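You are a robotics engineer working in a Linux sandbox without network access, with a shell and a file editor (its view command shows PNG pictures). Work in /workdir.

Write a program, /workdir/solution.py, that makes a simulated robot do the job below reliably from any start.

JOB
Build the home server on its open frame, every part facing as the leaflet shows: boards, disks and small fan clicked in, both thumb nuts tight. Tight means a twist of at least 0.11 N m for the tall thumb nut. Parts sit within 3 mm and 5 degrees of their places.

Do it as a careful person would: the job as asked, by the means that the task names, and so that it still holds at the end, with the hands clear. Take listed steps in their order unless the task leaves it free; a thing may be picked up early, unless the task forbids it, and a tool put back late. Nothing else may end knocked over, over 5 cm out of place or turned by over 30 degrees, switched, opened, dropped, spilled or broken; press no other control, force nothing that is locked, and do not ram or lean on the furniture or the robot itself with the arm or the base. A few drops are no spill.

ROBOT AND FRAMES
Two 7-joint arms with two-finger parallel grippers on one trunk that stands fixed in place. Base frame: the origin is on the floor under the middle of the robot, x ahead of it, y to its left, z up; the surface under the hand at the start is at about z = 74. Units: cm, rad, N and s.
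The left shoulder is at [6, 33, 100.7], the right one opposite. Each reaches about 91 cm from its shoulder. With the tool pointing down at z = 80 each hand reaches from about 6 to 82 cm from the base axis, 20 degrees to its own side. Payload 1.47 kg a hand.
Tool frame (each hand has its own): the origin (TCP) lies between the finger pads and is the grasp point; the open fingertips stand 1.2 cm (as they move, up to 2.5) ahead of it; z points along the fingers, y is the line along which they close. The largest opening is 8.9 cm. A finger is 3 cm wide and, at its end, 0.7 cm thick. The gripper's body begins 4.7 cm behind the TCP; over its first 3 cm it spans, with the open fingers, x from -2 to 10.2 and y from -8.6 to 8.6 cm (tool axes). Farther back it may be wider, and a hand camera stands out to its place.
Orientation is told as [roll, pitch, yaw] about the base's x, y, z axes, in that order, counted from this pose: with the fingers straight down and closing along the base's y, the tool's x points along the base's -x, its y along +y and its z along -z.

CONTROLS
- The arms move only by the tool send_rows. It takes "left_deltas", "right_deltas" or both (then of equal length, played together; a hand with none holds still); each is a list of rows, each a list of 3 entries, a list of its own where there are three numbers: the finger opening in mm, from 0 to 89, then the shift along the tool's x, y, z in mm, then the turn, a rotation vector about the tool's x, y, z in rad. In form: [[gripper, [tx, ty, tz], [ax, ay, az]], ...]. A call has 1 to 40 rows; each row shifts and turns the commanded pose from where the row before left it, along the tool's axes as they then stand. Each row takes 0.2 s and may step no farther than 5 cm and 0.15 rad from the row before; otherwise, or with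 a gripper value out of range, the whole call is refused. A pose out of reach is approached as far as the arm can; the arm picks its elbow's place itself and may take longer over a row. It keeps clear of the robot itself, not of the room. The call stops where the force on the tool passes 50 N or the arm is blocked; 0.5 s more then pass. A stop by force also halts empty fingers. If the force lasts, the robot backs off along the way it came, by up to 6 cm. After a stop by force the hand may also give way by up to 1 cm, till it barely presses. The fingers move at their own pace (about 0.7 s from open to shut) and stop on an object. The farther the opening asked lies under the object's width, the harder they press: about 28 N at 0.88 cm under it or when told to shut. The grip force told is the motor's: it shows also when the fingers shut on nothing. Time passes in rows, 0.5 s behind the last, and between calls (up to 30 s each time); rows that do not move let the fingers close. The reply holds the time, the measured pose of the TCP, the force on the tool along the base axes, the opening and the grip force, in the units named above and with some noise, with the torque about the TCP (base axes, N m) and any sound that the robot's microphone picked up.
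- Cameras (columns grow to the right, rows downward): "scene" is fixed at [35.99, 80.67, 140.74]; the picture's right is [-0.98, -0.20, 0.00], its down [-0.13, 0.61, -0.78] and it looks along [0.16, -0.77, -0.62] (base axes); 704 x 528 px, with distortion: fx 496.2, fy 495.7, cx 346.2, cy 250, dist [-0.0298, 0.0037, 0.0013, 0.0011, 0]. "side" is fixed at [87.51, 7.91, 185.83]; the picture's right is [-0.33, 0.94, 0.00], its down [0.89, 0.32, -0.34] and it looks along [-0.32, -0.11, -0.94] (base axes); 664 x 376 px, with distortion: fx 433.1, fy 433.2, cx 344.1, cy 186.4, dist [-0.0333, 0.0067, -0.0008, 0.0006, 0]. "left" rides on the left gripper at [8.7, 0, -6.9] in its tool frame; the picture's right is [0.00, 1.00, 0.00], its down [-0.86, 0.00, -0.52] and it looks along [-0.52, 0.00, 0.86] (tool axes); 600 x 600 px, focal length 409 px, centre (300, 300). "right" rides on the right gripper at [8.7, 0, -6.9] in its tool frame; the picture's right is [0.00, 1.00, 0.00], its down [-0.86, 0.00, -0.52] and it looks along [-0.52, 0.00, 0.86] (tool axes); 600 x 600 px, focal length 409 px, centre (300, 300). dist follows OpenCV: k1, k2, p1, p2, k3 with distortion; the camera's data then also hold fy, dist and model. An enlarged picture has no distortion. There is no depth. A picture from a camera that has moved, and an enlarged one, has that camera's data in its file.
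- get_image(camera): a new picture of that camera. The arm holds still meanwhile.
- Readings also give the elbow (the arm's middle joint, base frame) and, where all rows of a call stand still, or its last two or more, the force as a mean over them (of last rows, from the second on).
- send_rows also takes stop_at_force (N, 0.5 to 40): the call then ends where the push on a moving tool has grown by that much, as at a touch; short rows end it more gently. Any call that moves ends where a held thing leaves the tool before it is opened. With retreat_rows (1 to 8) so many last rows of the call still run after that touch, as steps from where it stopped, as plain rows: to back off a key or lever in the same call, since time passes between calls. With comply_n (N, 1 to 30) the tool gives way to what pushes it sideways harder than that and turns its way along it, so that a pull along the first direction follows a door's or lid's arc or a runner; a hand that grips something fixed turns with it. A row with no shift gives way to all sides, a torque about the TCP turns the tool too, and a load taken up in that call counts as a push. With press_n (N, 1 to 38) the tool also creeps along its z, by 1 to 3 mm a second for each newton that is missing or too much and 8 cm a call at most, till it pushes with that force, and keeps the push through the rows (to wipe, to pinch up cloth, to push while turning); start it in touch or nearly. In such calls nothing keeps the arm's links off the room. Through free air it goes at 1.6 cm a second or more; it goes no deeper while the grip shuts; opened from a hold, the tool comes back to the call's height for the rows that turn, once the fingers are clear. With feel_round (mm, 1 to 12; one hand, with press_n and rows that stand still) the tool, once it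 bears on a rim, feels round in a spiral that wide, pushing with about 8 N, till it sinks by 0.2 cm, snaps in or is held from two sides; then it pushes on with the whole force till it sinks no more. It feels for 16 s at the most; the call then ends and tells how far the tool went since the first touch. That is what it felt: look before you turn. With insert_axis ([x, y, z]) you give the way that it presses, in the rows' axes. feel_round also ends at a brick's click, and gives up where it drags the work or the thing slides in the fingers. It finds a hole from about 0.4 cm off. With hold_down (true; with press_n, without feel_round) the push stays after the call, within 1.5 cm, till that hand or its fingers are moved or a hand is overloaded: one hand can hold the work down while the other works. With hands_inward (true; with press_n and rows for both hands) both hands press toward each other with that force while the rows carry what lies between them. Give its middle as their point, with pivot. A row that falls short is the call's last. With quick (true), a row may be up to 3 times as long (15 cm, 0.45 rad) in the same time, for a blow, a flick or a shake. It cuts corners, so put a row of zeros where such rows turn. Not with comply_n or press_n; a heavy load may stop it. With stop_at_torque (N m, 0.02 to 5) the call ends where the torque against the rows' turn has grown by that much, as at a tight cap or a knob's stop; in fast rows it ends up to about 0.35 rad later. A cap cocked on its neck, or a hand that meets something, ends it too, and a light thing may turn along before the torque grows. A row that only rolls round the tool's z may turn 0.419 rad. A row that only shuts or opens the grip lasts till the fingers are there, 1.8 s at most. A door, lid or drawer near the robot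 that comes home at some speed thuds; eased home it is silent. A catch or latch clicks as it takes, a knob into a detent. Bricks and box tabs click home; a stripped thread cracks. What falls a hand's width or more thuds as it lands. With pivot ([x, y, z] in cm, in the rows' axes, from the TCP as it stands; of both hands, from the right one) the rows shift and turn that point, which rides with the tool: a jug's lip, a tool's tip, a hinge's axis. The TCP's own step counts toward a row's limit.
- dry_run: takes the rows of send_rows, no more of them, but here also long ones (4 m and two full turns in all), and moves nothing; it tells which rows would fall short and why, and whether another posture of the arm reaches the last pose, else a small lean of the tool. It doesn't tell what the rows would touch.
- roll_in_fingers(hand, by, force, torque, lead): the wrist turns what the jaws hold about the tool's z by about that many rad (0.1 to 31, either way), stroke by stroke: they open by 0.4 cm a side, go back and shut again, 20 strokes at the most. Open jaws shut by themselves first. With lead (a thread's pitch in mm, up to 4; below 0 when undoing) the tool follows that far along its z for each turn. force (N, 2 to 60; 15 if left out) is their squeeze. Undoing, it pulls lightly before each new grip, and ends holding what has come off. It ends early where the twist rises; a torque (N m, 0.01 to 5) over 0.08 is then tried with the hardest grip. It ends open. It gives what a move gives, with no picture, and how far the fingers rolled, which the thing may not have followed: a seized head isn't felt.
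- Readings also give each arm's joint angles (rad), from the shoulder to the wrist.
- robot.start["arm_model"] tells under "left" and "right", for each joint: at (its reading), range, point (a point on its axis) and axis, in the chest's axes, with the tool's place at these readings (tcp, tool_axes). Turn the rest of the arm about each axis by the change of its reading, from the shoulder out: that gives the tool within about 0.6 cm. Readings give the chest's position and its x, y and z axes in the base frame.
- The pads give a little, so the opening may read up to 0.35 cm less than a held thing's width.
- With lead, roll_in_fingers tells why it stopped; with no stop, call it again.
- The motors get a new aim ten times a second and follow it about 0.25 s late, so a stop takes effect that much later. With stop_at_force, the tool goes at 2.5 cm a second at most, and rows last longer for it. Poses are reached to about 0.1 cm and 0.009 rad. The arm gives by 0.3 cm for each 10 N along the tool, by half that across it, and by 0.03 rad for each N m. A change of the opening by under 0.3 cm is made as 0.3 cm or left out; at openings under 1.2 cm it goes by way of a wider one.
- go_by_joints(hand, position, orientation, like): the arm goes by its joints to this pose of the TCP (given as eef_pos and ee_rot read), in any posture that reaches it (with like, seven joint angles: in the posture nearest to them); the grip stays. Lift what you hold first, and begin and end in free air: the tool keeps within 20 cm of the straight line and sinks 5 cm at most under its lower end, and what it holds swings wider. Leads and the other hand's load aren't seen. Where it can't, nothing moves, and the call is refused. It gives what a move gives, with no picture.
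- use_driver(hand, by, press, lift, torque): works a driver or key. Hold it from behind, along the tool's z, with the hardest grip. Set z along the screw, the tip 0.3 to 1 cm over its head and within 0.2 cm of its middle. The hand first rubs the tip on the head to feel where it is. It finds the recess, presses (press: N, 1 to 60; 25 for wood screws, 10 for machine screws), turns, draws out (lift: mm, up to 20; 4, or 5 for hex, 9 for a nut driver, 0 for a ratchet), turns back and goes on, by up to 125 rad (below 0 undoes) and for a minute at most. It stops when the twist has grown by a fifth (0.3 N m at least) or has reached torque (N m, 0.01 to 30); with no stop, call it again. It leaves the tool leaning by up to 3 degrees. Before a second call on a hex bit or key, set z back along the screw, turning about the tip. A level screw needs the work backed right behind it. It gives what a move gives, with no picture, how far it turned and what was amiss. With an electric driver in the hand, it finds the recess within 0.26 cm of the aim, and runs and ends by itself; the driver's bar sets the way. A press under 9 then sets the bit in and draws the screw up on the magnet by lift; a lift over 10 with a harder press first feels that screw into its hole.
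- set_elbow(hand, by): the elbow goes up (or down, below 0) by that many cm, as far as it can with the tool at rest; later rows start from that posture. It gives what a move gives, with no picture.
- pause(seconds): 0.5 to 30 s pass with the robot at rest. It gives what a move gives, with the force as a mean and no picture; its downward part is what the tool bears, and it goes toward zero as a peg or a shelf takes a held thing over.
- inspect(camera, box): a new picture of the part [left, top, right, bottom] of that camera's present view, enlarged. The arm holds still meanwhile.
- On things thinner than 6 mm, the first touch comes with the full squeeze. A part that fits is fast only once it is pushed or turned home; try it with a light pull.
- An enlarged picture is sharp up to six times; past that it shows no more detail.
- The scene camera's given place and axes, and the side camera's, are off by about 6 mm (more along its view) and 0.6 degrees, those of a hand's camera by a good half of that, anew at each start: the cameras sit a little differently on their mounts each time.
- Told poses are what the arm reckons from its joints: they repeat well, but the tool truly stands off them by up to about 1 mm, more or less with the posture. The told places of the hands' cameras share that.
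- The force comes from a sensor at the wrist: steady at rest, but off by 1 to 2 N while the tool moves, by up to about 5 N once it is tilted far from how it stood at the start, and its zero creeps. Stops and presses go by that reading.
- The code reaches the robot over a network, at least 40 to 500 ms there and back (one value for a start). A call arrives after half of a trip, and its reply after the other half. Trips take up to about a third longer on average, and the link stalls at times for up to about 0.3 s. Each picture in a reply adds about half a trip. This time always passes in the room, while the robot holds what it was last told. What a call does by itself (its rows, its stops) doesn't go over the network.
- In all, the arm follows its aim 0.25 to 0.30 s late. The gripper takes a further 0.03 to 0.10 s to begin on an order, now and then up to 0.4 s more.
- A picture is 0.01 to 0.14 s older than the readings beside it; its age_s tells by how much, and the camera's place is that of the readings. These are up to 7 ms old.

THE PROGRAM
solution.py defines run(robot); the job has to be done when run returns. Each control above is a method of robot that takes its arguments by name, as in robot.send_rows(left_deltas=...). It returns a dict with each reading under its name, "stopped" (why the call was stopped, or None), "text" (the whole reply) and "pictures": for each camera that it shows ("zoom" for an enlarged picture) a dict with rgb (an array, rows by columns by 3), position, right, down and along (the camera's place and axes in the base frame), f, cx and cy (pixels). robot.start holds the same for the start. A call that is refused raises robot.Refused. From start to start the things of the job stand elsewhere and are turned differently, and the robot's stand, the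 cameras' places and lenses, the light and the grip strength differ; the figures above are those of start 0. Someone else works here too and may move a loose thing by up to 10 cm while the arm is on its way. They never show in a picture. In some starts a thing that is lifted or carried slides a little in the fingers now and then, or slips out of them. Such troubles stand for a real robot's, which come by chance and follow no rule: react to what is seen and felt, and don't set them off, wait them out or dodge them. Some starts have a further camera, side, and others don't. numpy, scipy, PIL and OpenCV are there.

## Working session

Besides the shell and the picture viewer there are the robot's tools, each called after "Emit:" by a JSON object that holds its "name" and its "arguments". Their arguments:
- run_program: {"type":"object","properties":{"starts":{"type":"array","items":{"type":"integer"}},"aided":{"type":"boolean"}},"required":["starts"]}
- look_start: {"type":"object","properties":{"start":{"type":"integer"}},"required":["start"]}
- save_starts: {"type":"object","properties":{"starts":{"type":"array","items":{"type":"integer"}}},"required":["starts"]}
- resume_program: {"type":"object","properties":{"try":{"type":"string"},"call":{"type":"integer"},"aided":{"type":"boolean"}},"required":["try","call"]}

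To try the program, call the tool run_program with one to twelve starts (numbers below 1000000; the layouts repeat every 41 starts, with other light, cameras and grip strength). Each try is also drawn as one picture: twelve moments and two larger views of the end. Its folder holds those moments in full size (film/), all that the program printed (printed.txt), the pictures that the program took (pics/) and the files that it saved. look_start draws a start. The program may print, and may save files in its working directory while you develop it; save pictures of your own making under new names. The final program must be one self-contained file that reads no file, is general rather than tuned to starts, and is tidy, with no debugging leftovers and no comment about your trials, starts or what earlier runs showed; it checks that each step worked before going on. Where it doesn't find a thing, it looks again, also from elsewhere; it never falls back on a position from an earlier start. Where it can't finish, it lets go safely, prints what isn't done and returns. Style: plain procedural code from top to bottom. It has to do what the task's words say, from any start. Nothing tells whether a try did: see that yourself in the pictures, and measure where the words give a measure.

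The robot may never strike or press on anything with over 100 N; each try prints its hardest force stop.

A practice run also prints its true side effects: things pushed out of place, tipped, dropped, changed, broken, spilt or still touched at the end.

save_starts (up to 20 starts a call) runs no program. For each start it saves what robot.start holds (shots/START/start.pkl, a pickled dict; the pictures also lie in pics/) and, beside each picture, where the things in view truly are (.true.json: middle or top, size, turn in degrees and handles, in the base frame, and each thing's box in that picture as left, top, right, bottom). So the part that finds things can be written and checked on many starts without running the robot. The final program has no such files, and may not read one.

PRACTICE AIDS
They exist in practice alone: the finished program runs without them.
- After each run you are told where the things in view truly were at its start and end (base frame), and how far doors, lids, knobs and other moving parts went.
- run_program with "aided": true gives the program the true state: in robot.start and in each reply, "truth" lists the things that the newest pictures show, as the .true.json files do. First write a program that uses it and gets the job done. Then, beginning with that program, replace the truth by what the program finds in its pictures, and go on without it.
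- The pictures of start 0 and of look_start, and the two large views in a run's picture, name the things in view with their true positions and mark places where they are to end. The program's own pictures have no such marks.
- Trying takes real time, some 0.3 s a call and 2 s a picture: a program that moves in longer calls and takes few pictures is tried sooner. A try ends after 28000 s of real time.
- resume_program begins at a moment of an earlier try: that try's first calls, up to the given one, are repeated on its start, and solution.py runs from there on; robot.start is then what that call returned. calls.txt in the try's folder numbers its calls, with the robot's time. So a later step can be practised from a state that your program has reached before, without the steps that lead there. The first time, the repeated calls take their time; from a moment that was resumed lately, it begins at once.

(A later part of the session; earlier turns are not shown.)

```bash
cd /workdir && cat src/60_grips* src/65_planning* src/70_seats*
```

```text
# ---------------------------------------------------------------- ways to hold a part

# For each part, the boxes that may be gripped: x, y and z range, the axes along which the fingers
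# may close, how deep they reach, the most they may lean (degrees), and a cost.
GRIP_PLACES = {
    'board': [((-8.5, -6.1), (-4.45, 6.75), (0.16, 3.35), 'x', 2.4, 30, 0)],
    'processor': [((-1.95, 1.95), (-1.95, 1.95), (0, 0.7), 'xy', 0.42, 0, 0),
                  ((-1.95, 1.95), (-1.95, 1.95), (0, 0.7), 'xy', 0.42, 30, 4)],
    'memory': [((-0.35, 0.35), (-6.65, 6.65), (0.6, 3.4), 'x', 1.4, 45, 0),
               ((-0.35, 0.35), (-6.65, 6.65), (0, 3.4), 'z', 0.6, 15, 1)],
    'cooler': [((-2.78, 2.78), (-2.55, 2.55), (0.8, 3.55), 'x', 1.9, 45, 0),
               ((-2.78, 2.78), (-2.55, 2.55), (0.8, 3.2), 'y', 1.4, 45, 0.5),
               ((-2.78, 2.78), (-2.55, 2.55), (0, 3.3), 'z', 2.0, 45, 2)],
    'nut': [((-0.82, 0.82), (-0.82, 0.82), (2.8, 4.2), 'x', 1.5, 45, 0),
            ((-0.82, 0.82), (-0.82, 0.82), (0, 4.2), 'z', 1.35, 60, 2)],
    'small fan': [((-2.5, 2.5), (-2.5, 2.5), (0, 1.4), 'xy', 0.9, 30, 0)],
    'card': [((-1.8, 2.4), (-0.62, 0.62), (2.2, 5.6), 'y', 2.0, 60, 0),
             ((-4.0, 4.0), (-0.62, 0.62), (0, 5.6), 'z', 1.1, 60, 0)],
    'disk': [((-0.35, 0.35), (-5.0, 5.0), (0, 7.0), 'x', 2.2, 45, 0),
             ((-0.35, 0.35), (-5.0, 5.0), (0, 7.0), 'z', 0.6, 15, 1)],
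    'power supply': [((-2.0, 2.0), (-7.5, 7.5), (0, 8.15), 'x', 3.4, 60, 0),
                     ((-2.0, 2.0), (-7.5, 7.5), (0, 8.15), 'z', 3.0, 45, 1)],
    'large fan': [((-4.0, 4.0), (-1.25, 1.25), (0, 8.0), 'y', 2.6, 45, 0),
                  ((-4.0, 4.0), (-1.25, 1.25), (0, 8.0), 'xz', 2.6, 45, 0.2)],
    'frame': [((x, x + 1.1), (7.7, 10.9), (PLATE, 3.4), 'xy', 1.8, 45, 0) for x in (-14.35, -6.75, -4.35, 3.25)]
    + [((11.4, 16.2), (y, y + 1.5), (PLATE, 2.4), 'x', 1.2, 45, 0) for y in (-10.4, 3.9)],
}
FINGER_HALF = 1.6
HEAVY = ('board', 'power supply')


def loose(width):
    """The opening with which the fingers come and go."""
    return min(width + 0.9, OPEN)


def variants(kind):
    """The turns about its upright axis that leave a part as it was."""
    count = SYMMETRY.get(kind, 1)
    return [turn(0, 0, 2 * np.pi * k / count) for k in range(count)]


def tool_at_tip(tip, closing, down, lean, opening):
    """The tool pose whose fingers lean about their closing axis and reach down as far as 'tip'."""
    side = np.cross(closing, down)
    along = np.cos(lean) * down + np.sin(lean) * side
    aside = np.clip(lean / 0.78, -1, 1) * np.cos(lean) * side - abs(np.sin(lean)) * down
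    return pose(tip + FINGER_HALF * aside - fingertip(opening) * along,
                np.column_stack([np.cross(closing, along), closing, along]))


def square_grips(kind):
    """Grips with the pads flat on a part: tool pose in the part's axes, width, way down and cost."""
    for *ranges, axes, depth, most, cost in GRIP_PLACES[kind]:
        middle, size = np.mean(ranges, 1), np.ptp(ranges, axis=1)
        for closing, down, flip, sign, deep in itertools.product(axes, range(3), (1, -1), (1, -1), (1, 0.66)):
            closing = 'xyz'.index(closing)
            if down == closing or (deep < 1 and depth * deep < 0.85) or (deep < 1 and kind == 'nut'):
                continue
            free, way = 3 - closing - down, sign * np.eye(3)[down]
            count = int(max(size[free] / 2 - 0.8, 0) // 1.2)
            for offset, lean in itertools.product(range(-count, count + 1), range(-most, most + 1, 15)):
                tip = middle + way * (min(depth, size[down] - 0.2) * deep - size[down] / 2) + 1.2 * offset * np.eye(3)[free]
                lever = (tip - SHAPES[kind]['middle'])[free] / (1.7 if kind in HEAVY else 4.0)
                yield dict(T=tool_at_tip(tip, flip * np.eye(3)[closing], way, np.radians(lean), size[closing]),
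                           width=size[closing], down=way, cost=cost + (lean / 60) ** 2 + lever ** 2 + 1 - deep)


def tipping_grips():
    """Grips across the top of a power supply that stands too far off for a square one: it tips into them."""
    for tilt, flip, offset in itertools.product(np.radians(np.r_[-42:0:6, 6:43:6]), (1, -1), (0, -1.5, 1.5, -3, 3)):
        along, closing = np.array([np.sin(tilt), 0, -np.cos(tilt)]), np.array([np.cos(tilt), 0, np.sin(tilt)])
        width = (4.0 + 2.6 * abs(np.sin(tilt))) / np.cos(tilt)
        tip = np.sign(tilt) * (np.array([2.0, 0, 0]) - closing * width / 2) + [0, offset, 8.15] + 2.6 * along
        tipped = dict(T=tool_at_tip(np.array([0, offset, 5.6]), [flip, 0, 0], -UP, 0, 4.0), width=4.0)
        yield dict(T=tool_at_tip(tip, flip * closing, along, 0, width), width=width, down=-UP, then=tipped,
                   cost=5 + (tilt / 0.3) ** 2 + abs(offset))


def grips_on(kind):
    """All ways to hold a part in which the open hand is clear of it."""
    found, itself = list(square_grips(kind)), [thing(kind, np.eye(4))]
    for width in {grip['width'] for grip in found}:
        same = [grip for grip in found if grip['width'] == width]
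        for opening in (width + 0.25, loose(width)):
            for grip, gap in zip(same, clearance(hand_shape(opening), [grip['T'] for grip in same], itself)):
                grip['cost'] += 0 if gap > 0.03 else np.inf
    found = [grip for grip in found if np.isfinite(grip['cost'])]
    if kind == 'nut':
        return [dict(grip, T=spin @ grip['T'], down=apply(spin, grip['down'])) for grip in found for spin in variants(kind)[:6]]
    return found + list(tipping_grips() if kind == 'power supply' else [])


def askew_grips(kind, grips):
    """These grips turned about one fingertip, also less deep, for a part that leans on something."""
    found = []
    for grip, angle, less in itertools.product(grips, np.radians([-25, -17, -9, 0, 9, 17, 25]), (0, 0.2)):
        edge = np.array([0, np.sign(angle) * grip['width'] / 2, fingertip(grip['width'])])
        T = grip['T'] @ shift(*edge - less * UP) @ turn(-angle, 0, 0) @ shift(*-edge)
        if as_held(grip) is grip and clearance(hand_shape(loose(grip['width'])), T, [thing(kind)])[0] > 0.03:
            found.append(dict(grip, T=T, cost=3 * grip['cost'] + (angle / 0.45) ** 2 + 8 * less))
    return found


def as_held(grip):
    return grip.get('then', grip)


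def hover_over(T):
    return backed(T, 3.0) @ shift(0, 0, -4.0)


def pose_costs(job, hand, poses, widths, things):
    """What it costs a hand to come down to each pose and leave it again; infinite where it cannot."""
    model, wrists = job[hand]['model'], poses[:, :3, 3] - 25 * poses[:, :3, 2]
    costs = np.where(wrists[:, 2] > TABLE + 13, (np.arccos(np.clip(-poses[:, 2, 2], -1, 1)) / 0.9) ** 2, np.inf)
    costs[np.linalg.norm(wrists - model['points'][0], axis=1) > 80] = np.inf
    apart = np.linalg.norm((np.array([poses[:, :3, 3], wrists]) - resting_place(job, other_hand(hand))[:3, 3])[..., :2], axis=2)
    costs += np.where(apart.min(0) > 18, (np.maximum(32 - apart.min(0), 0) / 6) ** 2, np.inf)
    for T in job[hand]['shunned']:
        costs += 4 * (np.linalg.norm(poses[:, :3, 3] - T[:3, 3], axis=1) < 12) * (poses[:, :3, 2] @ T[:3, 2] > 0.9)
    for path in (poses, raised(poses, 8.0), hover_over(poses)):
        alive = np.flatnonzero(np.isfinite(costs))
        if len(alive):
            joints, reached = postures(model, path[alive])
            costs[alive] += np.where(reached, strain(joints), np.inf)
    for width in set(widths):
        for path, opening, heed in [(poses, width, 0.5), (poses, loose(width), 1), (backed(poses, 1.5), loose(width), 0.5),
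                                    (backed(poses, 3.0), loose(width), 0.5), (hover_over(poses), loose(width), 0.5)]:
            alive, form = np.flatnonzero(np.isfinite(costs) & (widths == width)), hand_shape(opening)
            gaps = clearance(form, path[alive], things + job['bounds'][1:], 0.8)
            clear = (gaps > 0.02) & (clearance(form, path[alive], job['bounds'][:1], 0.8) > 0.02)
            costs[alive] += np.where(clear, heed * 2 * (0.8 - gaps) ** 2, np.inf)
    return costs


# ---------------------------------------------------------------- planning a part's way

REGRIP = 3.0
ON_FACE, ON_BACK, UPRIGHT = turn(np.pi / 2, 0, 0), turn(-np.pi / 2, 0, 0), np.eye(4)
ON_LEFT, ON_RIGHT, UPSIDE_DOWN = turn(0, -np.pi / 2, 0), turn(0, np.pi / 2, 0), turn(np.pi, 0, 0)
ALL_SIDES = [UPRIGHT, ON_FACE, ON_BACK, ON_LEFT, ON_RIGHT, UPSIDE_DOWN]

# How a part stands on the table so that the next grip can take it to its seat, and how else it may rest.
STANDS = {'card': [ON_LEFT], 'memory': [], 'disk': []}
RESTS = {'card': [ON_FACE, ON_BACK], 'memory': [ON_LEFT, ON_RIGHT], 'disk': [ON_LEFT, ON_RIGHT], 'board': [UPRIGHT],
         'nut': [UPRIGHT, ON_FACE], 'processor': [UPRIGHT, UPSIDE_DOWN], 'small fan': [UPRIGHT, UPSIDE_DOWN]}

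# A way is a cost and its legs. A leg is a hand, its grip and the pose to which it brings the part.
NO_WAY = (np.inf, [])


def cheapest(*ways):
    return min([NO_WAY, *ways], key=lambda way: way[0])


def cost_table(job, hand, item, poses, grips, slope=0.3):
    """The cost of holding a part with each grip (columns) at each of its poses (rows).
    'slope' is how far from level the fingers may close."""
    if not len(poses) or not grips:
        return np.full((len(poses), len(grips)), np.inf)
    tools = np.asarray(poses)[:, None] @ np.array([grip['T'] for grip in grips])
    usable = np.abs(tools[..., 2, 1]) < slope
    widths = np.broadcast_to([grip['width'] for grip in grips], usable.shape)
    costs = np.full(usable.shape, np.inf)
    costs[usable] = pose_costs(job, hand, tools[usable], widths[usable], without(job['things'], item))
    return costs


def shortlist(grips, costs, each=2):
    """The cheapest few usable grips for each direction of the hand, with their costs."""
    chosen, counts = [], {}
    for index in np.argsort(costs)[:np.isfinite(costs).sum()]:
        key = tuple(np.round(grips[index]['T'][:3, 1:3].ravel(), 1) + 0)
        counts[key] = counts.get(key, 0) + 1
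        if counts[key] <= each:
            chosen.append(index)
    return [grips[index] for index in chosen], costs[chosen]


def fit_for_seat(item, grip):
    """A nut has to be held along its axis to be turned."""
    return item['kind'] != 'nut' or grip['T'][2, 2] < -0.998


def comes_down(grip, up):
    """Whether a grip comes from above on a part that has this side up."""
    return up @ grip['down'] < -0.45


def ways_to_take(job, item, askew=False):
    """For each hand, the grips that come down on a part as it lies, and their costs."""
    grips = [grip for grip in job['grips'][item['kind']] if comes_down(grip, item['T'][2, :3])]
    grips = askew_grips(item['kind'], grips) if askew else grips
    return {hand: (grips, cost_table(job, hand, item, [item['T']], grips, 0.75)[0] + [grip['cost'] for grip in grips])
            for hand in HANDS}


def ways_to_bring(job, item, poses, grips):
    """For each hand, these grips and their costs at each of the poses."""
    grips = [grip for grip in grips if as_held(grip) is grip]
    return {hand: (grips, cost_table(job, hand, item, poses, grips) + [grip['cost'] for grip in grips]) for hand in HANDS}


def spots(job, item, rests):
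    """Poses on the bare table, within easy reach and away from its edges, in which a part can be put down
    in one of these ways."""
    (rows, columns), others = table_area(job), without(job['things'], item)
    room = cv2.distanceTransform(np.uint8(job['bare']), cv2.DIST_L2, 5) * CELL
    places = np.stack(np.meshgrid(rows, columns, [0], indexing='ij'), 3)[::8, ::8].reshape(-1, 3)
    free = np.minimum(room[::8, ::8].ravel(), clearance(shape(box('unknown', 0.1, 0.1, (TABLE + 0.1, TABLE + 9))),
                                                        [pose(place) for place in places], others, 9))
    reach = np.array([np.linalg.norm((places - job[hand]['model']['points'][0])[:, :2], axis=1) for hand in HANDS])
    merit, found = np.where(free > 3, free, -99) - 0.3 * np.maximum(np.abs(reach - 55) - 8, 0).sum(0), []
    merit -= 2 * np.maximum(13 - inside_edges(job['table'], places[:, 0], places[:, 1]), 0)
    for _ in range(9):
        place = places[merit.argmax()]
        merit[np.linalg.norm(places - place, axis=1) < 9] = -999
        for rest, yaw in itertools.product(rests, range(0, 360, 30)):
            T = pose(place) @ turn(0, 0, np.radians(yaw)) @ resting(item['kind'], rest)
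            cells = (apply(T, corners(item['shape']))[:, :2] - [rows[0], columns[0]]) / CELL
            if room[tuple(np.clip(cells, 0, np.array(room.shape) - 1).astype(int).T)].min() > 1.0:
                found.append(T)
    gaps = clearance(item['shape'], found, others)
    return [T for T, gap in zip(found, gaps) if gap > 1.5]


def carries(job, item, takes, poses, onward=0.0, slope=0.3):
    """The cheapest way for one hand to bring a part to one of the poses, with the cost of going on from there."""
    ways, onward = [], np.broadcast_to(onward, len(poses))
    poses, onward = [T for T, cost in zip(poses, onward) if np.isfinite(cost)], onward[np.isfinite(onward)]
    for hand, (grips, costs) in takes.items():
        table = cost_table(job, hand, item, poses, [as_held(grip) for grip in grips], slope) + costs + onward[:, None]
        ways += [(cost, [(hand, grip, T)]) for T, row in zip(poses, table) for grip, cost in zip(grips, row)]
    return cheapest(*ways)


def onward_costs(job, item, stands, bringings, count):
    """For each pose on the table, the least cost of carrying the part on from there, with so many of the best grips."""
    least, stands = np.full(len(stands), np.inf), np.reshape(stands, (-1, 4, 4))
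    for up, (hand, (grips, table)) in itertools.product(np.unique(stands[:, 2, :3].round(), axis=0), bringings.items()):
        alike = stands[:, 2, :3] @ up > 0.9
        few, costs = shortlist(grips, np.where([comes_down(grip, up) for grip in grips], table.min(0, initial=np.inf), np.inf), 1)
        table = cost_table(job, hand, item, stands[alike], few[:count]) + costs[:count]
        least[alike] = np.minimum(least[alike], table.min(1, initial=np.inf))
    return least


def meeting(job, item, giver, giving, taking):
    """The cost and the pose in mid-air at which two hands best hold a part with these grips."""
    inward = [0, -1, 0] if giver == 'left' else [0, 1, 0]
    facing = pose(axes=Rotation.align_vectors([inward], [giving['T'][:3, 2] - taking['T'][:3, 2]])[0].as_matrix())
    poses = [shift(job['table'][0] + ahead, y, TABLE + 17) @ turn(0, roll, 0) @ facing @ shift(*-item['shape']['middle'])
             for ahead in (9, 17) for y in (-10, 0, 10) for roll in np.radians(range(0, 360, 20))]
    costs = (cost_table(job, giver, item, poses, [giving], 2) + cost_table(job, other_hand(giver), item, poses, [taking], 2))[:, 0]
    return costs.min(), poses[costs.argmin()]


def hand_overs(job, item, takes, seatings, goals):
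    """The cheapest way in which one hand picks a part up and the other takes it from there to its seat."""
    ways = []
    for giver in HANDS:
        taker, pairs = other_hand(giver), []
        grips, table = seatings[taker]
        for index in np.flatnonzero(np.isfinite(table.min(0))):
            taking, (givings, costs) = grips[index], shortlist(*takes[giver], 12)
            there = [thing('hand', taking['T'] @ shift(0, 0, -back), hand_shape(loose(taking['width']))) for back in (0, 3, 7)]
            for giving, cost in zip(givings, costs):
                if as_held(giving) is giving and giving['T'][:3, 2] @ taking['T'][:3, 2] < 0.3:
                    pairs.append((cost + table[:, index].min(), giving, taking, there, goals[table[:, index].argmin()]))
        clear = []
        for cost, giving, taking, there, goal in sorted(pairs, key=lambda pair: pair[0])[:1500]:
            gap = clearance(hand_shape(loose(giving['width'])), [giving['T'], giving['T'] @ shift(0, 0, -3)], there, 2.0).min()
            if gap > 0.3:
                clear.append((cost + 2 * (2.0 - gap), giving, taking, goal))
        for cost, giving, taking, goal in sorted(clear, key=lambda pair: pair[0])[:10]:
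            extra, T = meeting(job, item, giver, giving, taking)
            ways.append((cost + extra, [(giver, giving, T), (taker, taking, goal)]))
    return cheapest(*ways)


def way_aside(job, item, askew=False):
    """The cheapest way to put a part, with the same side up, in a handy place."""
    few = {hand: shortlist(*each) for hand, each in ways_to_take(job, item, askew).items()}
    return carries(job, item, few, spots(job, item, [pose(axes=item['T'][:3, :3])]), slope=0.75)


def plan(job, item, goals, regrip):
    """The legs of the best next carry of a part toward one of the goals: straight there, to a stand on the table
    (at the cost 'regrip'), from hand to hand, or else to a handier place, where it rests or falls flat.
    There are no legs if the part cannot be gripped."""
    takes, kind = ways_to_take(job, item), item['kind']
    way = carries(job, item, {hand: shortlist(grips, np.where([fit_for_seat(item, grip) for grip in grips], costs, np.inf), 8)
                              for hand, (grips, costs) in takes.items()}, goals)
    if way[0] > regrip + 0.5 or not way[1]:
        few, stands = {hand: shortlist(*each) for hand, each in takes.items()}, spots(job, item, STANDS.get(kind, [UPRIGHT]))
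        seatings = ways_to_bring(job, item, goals, [grip for grip in job['grips'][kind] if fit_for_seat(item, grip)])
        onward = onward_costs(job, item, stands, seatings, 12)
        way = cheapest(way, carries(job, item, few, stands, regrip + onward))
        if not way[1] and kind not in ('nut', 'card'):
            way = hand_overs(job, item, takes, seatings, goals)
        if not way[1]:
            rests, best = spots(job, item, RESTS.get(kind, ALL_SIDES)), [stands[k] for k in np.argsort(onward)[:8]]
            onward = onward_costs(job, item, rests, ways_to_bring(job, item, best, job['grips'][kind]), 16)
            way = carries(job, item, few, rests, np.minimum(onward, 20) + [6 * (1 - T[2, 2]) for T in rests])
    for askew in (False, True):
        way = way if way[1] else way_aside(job, item, askew)
    note('plan', kind, round(way[0], 1), *[(h, g['T'][:3, 2], g['T'][:3, 3], round(float(g['width']), 1), T[:3, 3], T[2, :3]) for h, g, T in way[1]]) #D
    return way[1]


# ---------------------------------------------------------------- the leaflet's steps

def on_board(x, y, z):
    return tuple(np.add(BOARD_AT, (x, y, z)))


# Each step: the part, its places on the frame, how far it slides in, the height over its place from which on
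# it must be caught on a rim, and where to press it till it clicks.
STEPS = [('board', [BOARD_AT], 0.7, 0.45, (1.7, -1.4, 0.16)),
         ('processor', [on_board(-0.8, 2.2, 0.62)], 0.3, 0.14, None),
         ('memory', [on_board(4.7, 1.2, 0.26), on_board(7.1, 1.2, 0.26)], 0.6, 0.42, (0, 0, 3.4)),
         ('cooler', [on_board(-0.8, 2.2, 1.16)], 1.4, 0.45, None),
         ('nut', [on_board(*stud, 1.94) for stud in STUDS], 1.2, 0.75, None),
         ('small fan', [on_board(-0.8, 2.2, 4.36)], 0.4, 0.5, (0, 0, 1.4)),
         ('card', [on_board(-1.5, -6.6, 0.26)], 0.6, 0.4, (0, 0, 5.6)),
         ('disk', [(6.0, -2.5, PLATE), (8.8, -2.5, PLATE)], 2.2, 0.5, (0, 0, 7.0)),
         ('power supply', [(13.8, -2.5, PLATE)], 1.6, 0.3, None),
         ('large fan', [(-10.0, 9.3, PLATE), (0.0, 9.3, PLATE)], 2.6, 0.3, None)]


def leaflet_steps():
    return [dict(kind=kind, seat=shift(*place), slide=slide, rim=rim, point=point)
            for kind, places, slide, rim, point in STEPS for place in places]


def goals_of(job, step):
    """The poses in which a part sits rightly in its seat."""
    return [job['frame']['T'] @ step['seat'] @ spin for spin in variants(step['kind'])]


def nearest_goal(job, item, step):
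    return min(goals_of(job, step), key=lambda T: difference(item['T'], T)[1])


def is_seated(job, item, step, slack=0.33):
    goal = nearest_goal(job, item, step)
    angle = np.arccos(min(item['T'][2, 2], 1)) if item['kind'] == 'nut' else difference(item['T'], goal)[1]
    return np.linalg.norm(middle_of(item) - apply(goal, item['shape']['middle'])) < slack and angle < slack / 4
```

```bash
cd /workdir && ls runs/020_start50 | head -30 && grep -n "TROUBLE\|plan nut\|down nut" runs/020_start50/log.txt | head -30; cat runs/020_start50/printed.txt | head -20
```

```text
c070.pkl
c108.pkl
c132.pkl
c171.pkl
c207.pkl
c234.pkl
calls.log
calls.txt
film
film.png
log.txt
pics
printed.txt
s073_see_board.jpg
s078_hold_board.jpg
s083_seat_board.jpg
s084_side_board.jpg
s086_seat_board.jpg
s087_side_board.jpg
s112_see_processor.jpg
s116_hold_processor.jpg
s121_seat_processor.jpg
s122_side_processor.jpg
s124_seat_processor.jpg
s125_side_processor.jpg
s132_in_processor.jpg
s137_see_memory.jpg
s143_hold_memory.jpg
s148_seat_memory.jpg
s149_side_memory.jpg
133:234 465 plan nut 8.2 ('left', array([ 0., -1.,  0.]), array([0.  , 1.88, 3.5 ]), 1.6, array([49.88, 29.55, 74.82]), array([0., 1., 0.]))
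140:246 492 down nut (0.07 0.04 0.01 | -0.1 -0.1 0.2) [-0.3  0.7 -0.1]
141:248 496 plan nut 8.2 ('left', array([ 0.  , -0.87, -0.5 ]), array([0.  , 2.34, 3.82]), 1.6, array([51.7, 28.5, 74. ]), array([0., 0., 1.]))
146:261 520 TROUBLE nut the nut slipped out of the fingers
161:313 613 plan nut inf
162:313 613 TROUBLE nut there was no way to take hold of the nut
177:365 742 plan nut inf
178:365 742 TROUBLE nut there was no way to take hold of the nut
193:418 875 plan nut inf
194:418 875 TROUBLE nut there was no way to take hold of the nut
209:466 990 plan nut inf
210:466 990 TROUBLE nut there was no way to take hold of the nut
225:517 1110 TROUBLE nut the nut is not to be seen
240:567 1232 plan nut inf
241:567 1232 TROUBLE nut there was no way to take hold of the nut
256:619 1361 plan nut inf
257:619 1361 TROUBLE nut there was no way to take hold of the nut
Mishap: the nut slipped out of the fingers.
Mishap: there was no way to take hold of the nut.
Mishap: there was no way to take hold of the nut.
Mishap: there was no way to take hold of the nut.
Mishap: there was no way to take hold of the nut.
Mishap: the nut is not to be seen.
Mishap: there was no way to take hold of the nut.
Mishap: there was no way to take hold of the nut.
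Stopped the nut could not be fitted
left: ['nut', 'nut', 'small fan', 'card', 'disk', 'disk', 'power supply', 'large fan', 'large fan']
```

```bash
cd /workdir && grep -c "slipped" runs/0{17,18,19,20}_*/printed.txt; grep -h "Mishap" runs/0{19,20}_*/printed.txt | sort | uniq -c | sort -rn
```

```text
runs/017_start10/printed.txt:2
runs/017_start12/printed.txt:0
runs/017_start13/printed.txt:0
runs/017_start16/printed.txt:0
runs/017_start18/printed.txt:0
runs/017_start20/printed.txt:0
runs/017_start23/printed.txt:0
runs/017_start3/printed.txt:0
runs/017_start4/printed.txt:1
runs/017_start5/printed.txt:0
runs/017_start7/printed.txt:0
runs/017_start8/printed.txt:0
runs/018_start0/printed.txt:0
runs/018_start1/printed.txt:0
runs/018_start11/printed.txt:0
runs/018_start14/printed.txt:0
runs/018_start15/printed.txt:0
runs/018_start17/printed.txt:0
runs/018_start19/printed.txt:0
runs/018_start2/printed.txt:0
runs/018_start21/printed.txt:0
runs/018_start22/printed.txt:0
runs/018_start6/printed.txt:0
runs/018_start9/printed.txt:0
runs/019_start0/printed.txt:0
runs/019_start11/printed.txt:2
runs/019_start17/printed.txt:0
runs/019_start19/printed.txt:0
runs/019_start21/printed.txt:0
runs/019_start22/printed.txt:0
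runs/019_start24/printed.txt:0
runs/019_start25/printed.txt:1
runs/019_start27/printed.txt:0
runs/019_start28/printed.txt:0
runs/019_start29/printed.txt:0
runs/019_start4/printed.txt:1
runs/020_start42/printed.txt:3
runs/020_start43/printed.txt:0
runs/020_start46/printed.txt:0
runs/020_start47/printed.txt:0
runs/020_start49/printed.txt:0
runs/020_start50/printed.txt:1
runs/020_start52/printed.txt:0
runs/020_start55/printed.txt:0
runs/020_start56/printed.txt:0
runs/020_start61/printed.txt:2
runs/020_start65/printed.txt:2
runs/020_start67/printed.txt:1
      6 Mishap: there was no way to take hold of the nut.
      5 Mishap: the nut slipped out of the fingers.
      5 Mishap: the memory is not to be seen.
      4 Mishap: the card is not to be seen.
      3 Mishap: the memory slipped out of the fingers.
      3 Mishap: the large fan slipped out of the fingers.
      3 Mishap: the fingers did not shut properly on the memory.
      2 Mishap: the fingers did not shut properly on the nut.
      2 Mishap: the cooler is not where it was.
      2 Mishap: the card is not where it was.
      1 Mishap: there was no way to take hold of the board.
      1 Mishap: the right arm did not get through (stopped (right hand): the arm was blocked; the commanded pose is now the measured one).
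      1 Mishap: the processor slipped out of the fingers.
      1 Mishap: the nut is not to be seen.
      1 Mishap: the fingers touched something on their way to the cooler.
      1 Mishap: the fingers did not shut properly on the cooler.
      1 Mishap: the card slipped out of the fingers.
```

```bash
cd /workdir && sed -n 228,264p runs/020_start50/calls.log | cut -c1-260; sed -n 245,264p runs/020_start50/calls.txt | cut -c1-200
```

```text
228 452.5 send_rows left {'left_deltas': 1, 'stop_at_force': 8} [61.38, 10.83, 82.32] [-0.5, 0.4, -1.2] [-0.04, -0.08, 0.02] 5.62 None | left joints allow a turn about the tool's z of: [3.84, -3.142]
229 456.4 send_rows left {'left_deltas': 22, 'stop_at_force': 5} [61.49, 10.81, 80.92] [0.4, 0.3, -1.6] [-0.05, -0.16, 0.02] 5.62 stopped in row 15 (left hand): the force on the tool changed by as much as was asked; the commanded pose now lies on the row's lin
230 458.1 send_rows left {'left_deltas': 4, 'press_n': 10, 'insert_axis': [0.04, -0.0, 1.0], 'comply_n': 2} [61.55, 10.75, 80.71] [-2.4, 1.1, 6.0] [-0.05, -0.38, 0.05] 5.62 None | left joints allow a turn about the tool's z of: [3.84, -3.142]
231 459.8 send_rows left {'left_deltas': 4, 'press_n': 10, 'insert_axis': [0.02, -0.0, 1.0], 'comply_n': 2} [61.55, 10.75, 80.66] [-3.0, 1.4, 8.2] [0.01, -0.32, 0.04] 5.62 None | left joints allow a turn about the tool's z of: [3.84, -3.142]
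232 461.9 send_rows left {'left_deltas': 1} [61.51, 10.75, 80.68] [-0.4, 0.5, -0.4] [-0.07, -0.06, 0.01] 6.62 None | left joints allow a turn about the tool's z of: [3.84, -3.142]
233 464.6 send_rows left {'left_deltas': 8} [61.54, 10.82, 86.96] [-0.5, 0.1, 0.2] [-0.02, -0.08, 0.01] 6.62 None | left joints allow a turn about the tool's z of: [3.84, -3.142]
234 464.6 inspect left {'box': [104, 47, 492, 435]} None None None None None | 1.55 times; it has an f, cx and cy of its own
235 472.1 go_by_joints left {'position': [65.27, 26.8, 86.44], 'orientation': [0.0, 0.0, 2.46]} [65.31, 26.84, 86.39] [-0.6, 0.5, -0.3] [-0.07, -0.1, 0.02] 6.62 None | 
236 473.4 send_rows left {'left_deltas': 1} [65.2, 26.79, 83.79] [-0.6, 0.2, -0.4] [-0.04, -0.09, 0.02] 6.62 None | left joints allow a turn about the tool's z of: [2.967, -4.189]
237 473.4 inspect left {'box': [195, 199, 396, 400]} None None None None None | 2.99 times; it has an f, cx and cy of its own
238 475.4 send_rows left {'left_deltas': 1} [65.23, 26.78, 83.75] [-0.2, 0.4, -0.2] [-0.07, -0.03, 0.02] 2.59 None | left joints allow a turn about the tool's z of: [2.967, -4.189]
239 479.9 send_rows left {'left_deltas': 18, 'stop_at_force': 6} [65.24, 26.82, 76.68] [-0.3, 0.5, -0.2] [-0.08, -0.05, 0.01] 2.56 None | left joints allow a turn about the tool's z of: [2.967, -4.189]
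240 481.2 send_rows left {'left_deltas': 1} [65.25, 26.81, 76.69] [-0.3, 0.5, -0.2] [-0.08, -0.04, 0.01] 1.66 None | left joints allow a turn about the tool's z of: [2.967, -4.189]
241 481.2 inspect left {'box': [187, 304, 410, 527]} None None None None None | 2.69 times; it has an f, cx and cy of its own
242 484.9 send_rows left {'left_deltas': 11} [65.23, 26.75, 83.68] [-0.5, 0.2, -0.6] [-0.03, -0.06, 0.02] 1.66 None | left joints allow a turn about the tool's z of: [2.967, -4.189]
243 487.0 send_rows left {'left_deltas': 5} [52.87, 27.84, 79.64] [-0.3, 0.4, -0.6] [-0.05, -0.04, 0.02] 1.66 None | left joints allow a turn about the tool's z of: [2.793, -4.189]
244 487.0 inspect left {'box': [185, 305, 408, 528]} None None None None None | 2.69 times; it has an f, cx and cy of its own
245 489.4 send_rows left {'left_deltas': 5, 'stop_at_force': 5} [53.0, 27.83, 77.34] [-0.6, 0.6, -0.5] [-0.08, -0.08, 0.03] 1.66 None | left joints allow a turn about the tool's z of: [3.316, -4.189]
246 492.3 send_rows left {'left_deltas': 17, 'stop_at_force': 3} [53.01, 27.84, 76.7] [-0.3, 0.7, -0.1] [-0.09, -0.03, 0.02] 1.66 stopped in row 10 (left hand): the force on the tool changed by as much as was asked; the commanded pose now lies on the row's lin
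247 493.6 send_rows left {'left_deltas': 1} [53.01, 27.84, 76.7] [-0.2, 0.7, -0.2] [-0.1, -0.02, 0.03] 2.63 None | left joints allow a turn about the tool's z of: [3.316, -4.189]
248 496.1 send_rows left {'left_deltas': 8} [52.94, 27.85, 83.66] [-0.6, 0.2, -0.3] [-0.03, -0.08, 0.02] 2.63 None | left joints allow a turn about the tool's z of: [2.793, -3.491]
249 498.9 send_rows left {'left_deltas': 2} [52.96, 27.85, 87.01] [-0.2, 0.5, -0.2] [-0.07, -0.02, 0.02] 2.63 None | left joints allow a turn about the tool's z of: [2.618, -3.491]
250 500.8 go_by_joints left {'position': [54.99, 26.7, 87.45], 'orientation': [0.0, -0.52, 2.62]} [55.05, 26.73, 87.43] [-0.2, 0.2, -0.5] [0.0, 0.02, 0.06] 2.63 None | 
251 502.1 send_rows left {'left_deltas': 2} [54.88, 26.67, 83.69] [-0.2, 0.1, -0.3] [0.0, 0.01, 0.05] 2.63 None | left joints allow a turn about the tool's z of: [2.967, -4.014]
252 502.1 inspect left {'box': [195, 138, 393, 336]} None None None None None | 3.03 times; it has an f, cx and cy of its own
253 503.8 send_rows left {'left_deltas': 1} [54.89, 26.67, 83.72] [-0.1, 0.3, -0.5] [-0.02, 0.03, 0.07] 2.63 None | left joints allow a turn about the tool's z of: [2.967, -4.014]
254 508.3 send_rows left {'left_deltas': 18, 'stop_at_force': 6} [53.38, 27.62, 77.14] [-0.3, 0.0, -0.3] [0.02, 0.01, 0.05] 2.63 None | left joints allow a turn about the tool's z of: [3.316, -4.014]
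255 509.6 send_rows left {'left_deltas': 1} [53.39, 27.62, 77.16] [-0.3, 0.0, -0.1] [0.02, -0.02, 0.04] 1.69 None | left joints allow a turn about the tool's z of: [3.316, -4.014]
256 509.6 inspect left {'box': [206, 272, 387, 453]} None None None None None | 3.32 times; it has an f, cx and cy of its own
257 513.3 send_rows left {'left_deltas': 11} [53.42, 27.66, 84.18] [-0.2, 0.4, -0.6] [-0.03, 0.01, 0.07] 1.69 None | left joints allow a turn about the tool's z of: [2.967, -4.189]
258 514.6 send_rows left {'left_deltas': 2} [53.42, 27.62, 87.58] [-0.3, 0.2, -0.6] [0.0, 0.0, 0.05] 1.69 None | left joints allow a turn about the tool's z of: [2.967, -4.189]
259 516.5 go_by_joints left {'position': [43.91, 27.78, 91.2], 'orientation': [0.57, -0.13, 2.16]} [43.88, 27.76, 91.21] [-0.5, 0.4, -0.4] [-0.05, -0.04, 0.09] 1.69 None | 
260 518.4 go_by_joints left {'position': [43.58, 26.75, 91.4], 'orientation': [0.62, 0.53, 2.0]} [43.59, 26.78, 91.43] [-0.9, 0.4, -0.6] [-0.07, -0.1, 0.14] 1.69 None | 
261 519.9 go_by_joints left {'position': [51.72, 30.8, 88.39], 'orientation': [-0.0, 1.04, 1.57]} [46.23, 27.78, 90.2] [-0.9, 2.6, -1.2] [-0.3, -0.04, 0.18] 0.0 stopped (left hand): the held thing left the tool; the commanded pose is now the measured one | hea
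262 522.6 send_rows left {'left_deltas': 9} [48.26, 30.29, 95.89] [-0.4, 0.3, -0.4] [-0.08, -0.03, 0.07] 0.0 None | left joints allow a turn about the tool's z of: [1.222, -4.887] / heard: thud, thud, thud
263 526.1 go_by_joints left {'position': [46.45, 25.96, 109.72], 'orientation': [0.0, 0.37, 3.14]} [46.44, 25.97, 109.71] [-0.3, 0.6, 0.0] [-0.05, -0.03, -0.04] 0.0 None | 
264 527.4 pause right {'seconds': 0.5} [25.1, -33.74, 115.17] [-0.7, -1.1, 0.6] [0.11, -0.07, -0.01] 8.89 None | 
245 489.4 s send_rows
246 492.3 s send_rows
247 493.6 s send_rows
248 496.1 s send_rows
249 498.9 s send_rows
250 500.8 s go_by_joints
251 502.1 s send_rows
252 502.4 s inspect
253 503.8 s send_rows
254 508.3 s send_rows
255 509.6 s send_rows
256 509.9 s inspect
257 513.3 s send_rows
258 514.6 s send_rows
259 516.5 s go_by_joints
260 518.4 s go_by_joints
261 519.9 s go_by_joints
262 522.6 s send_rows
263 526.1 s go_by_joints
264 527.4 s pause
```

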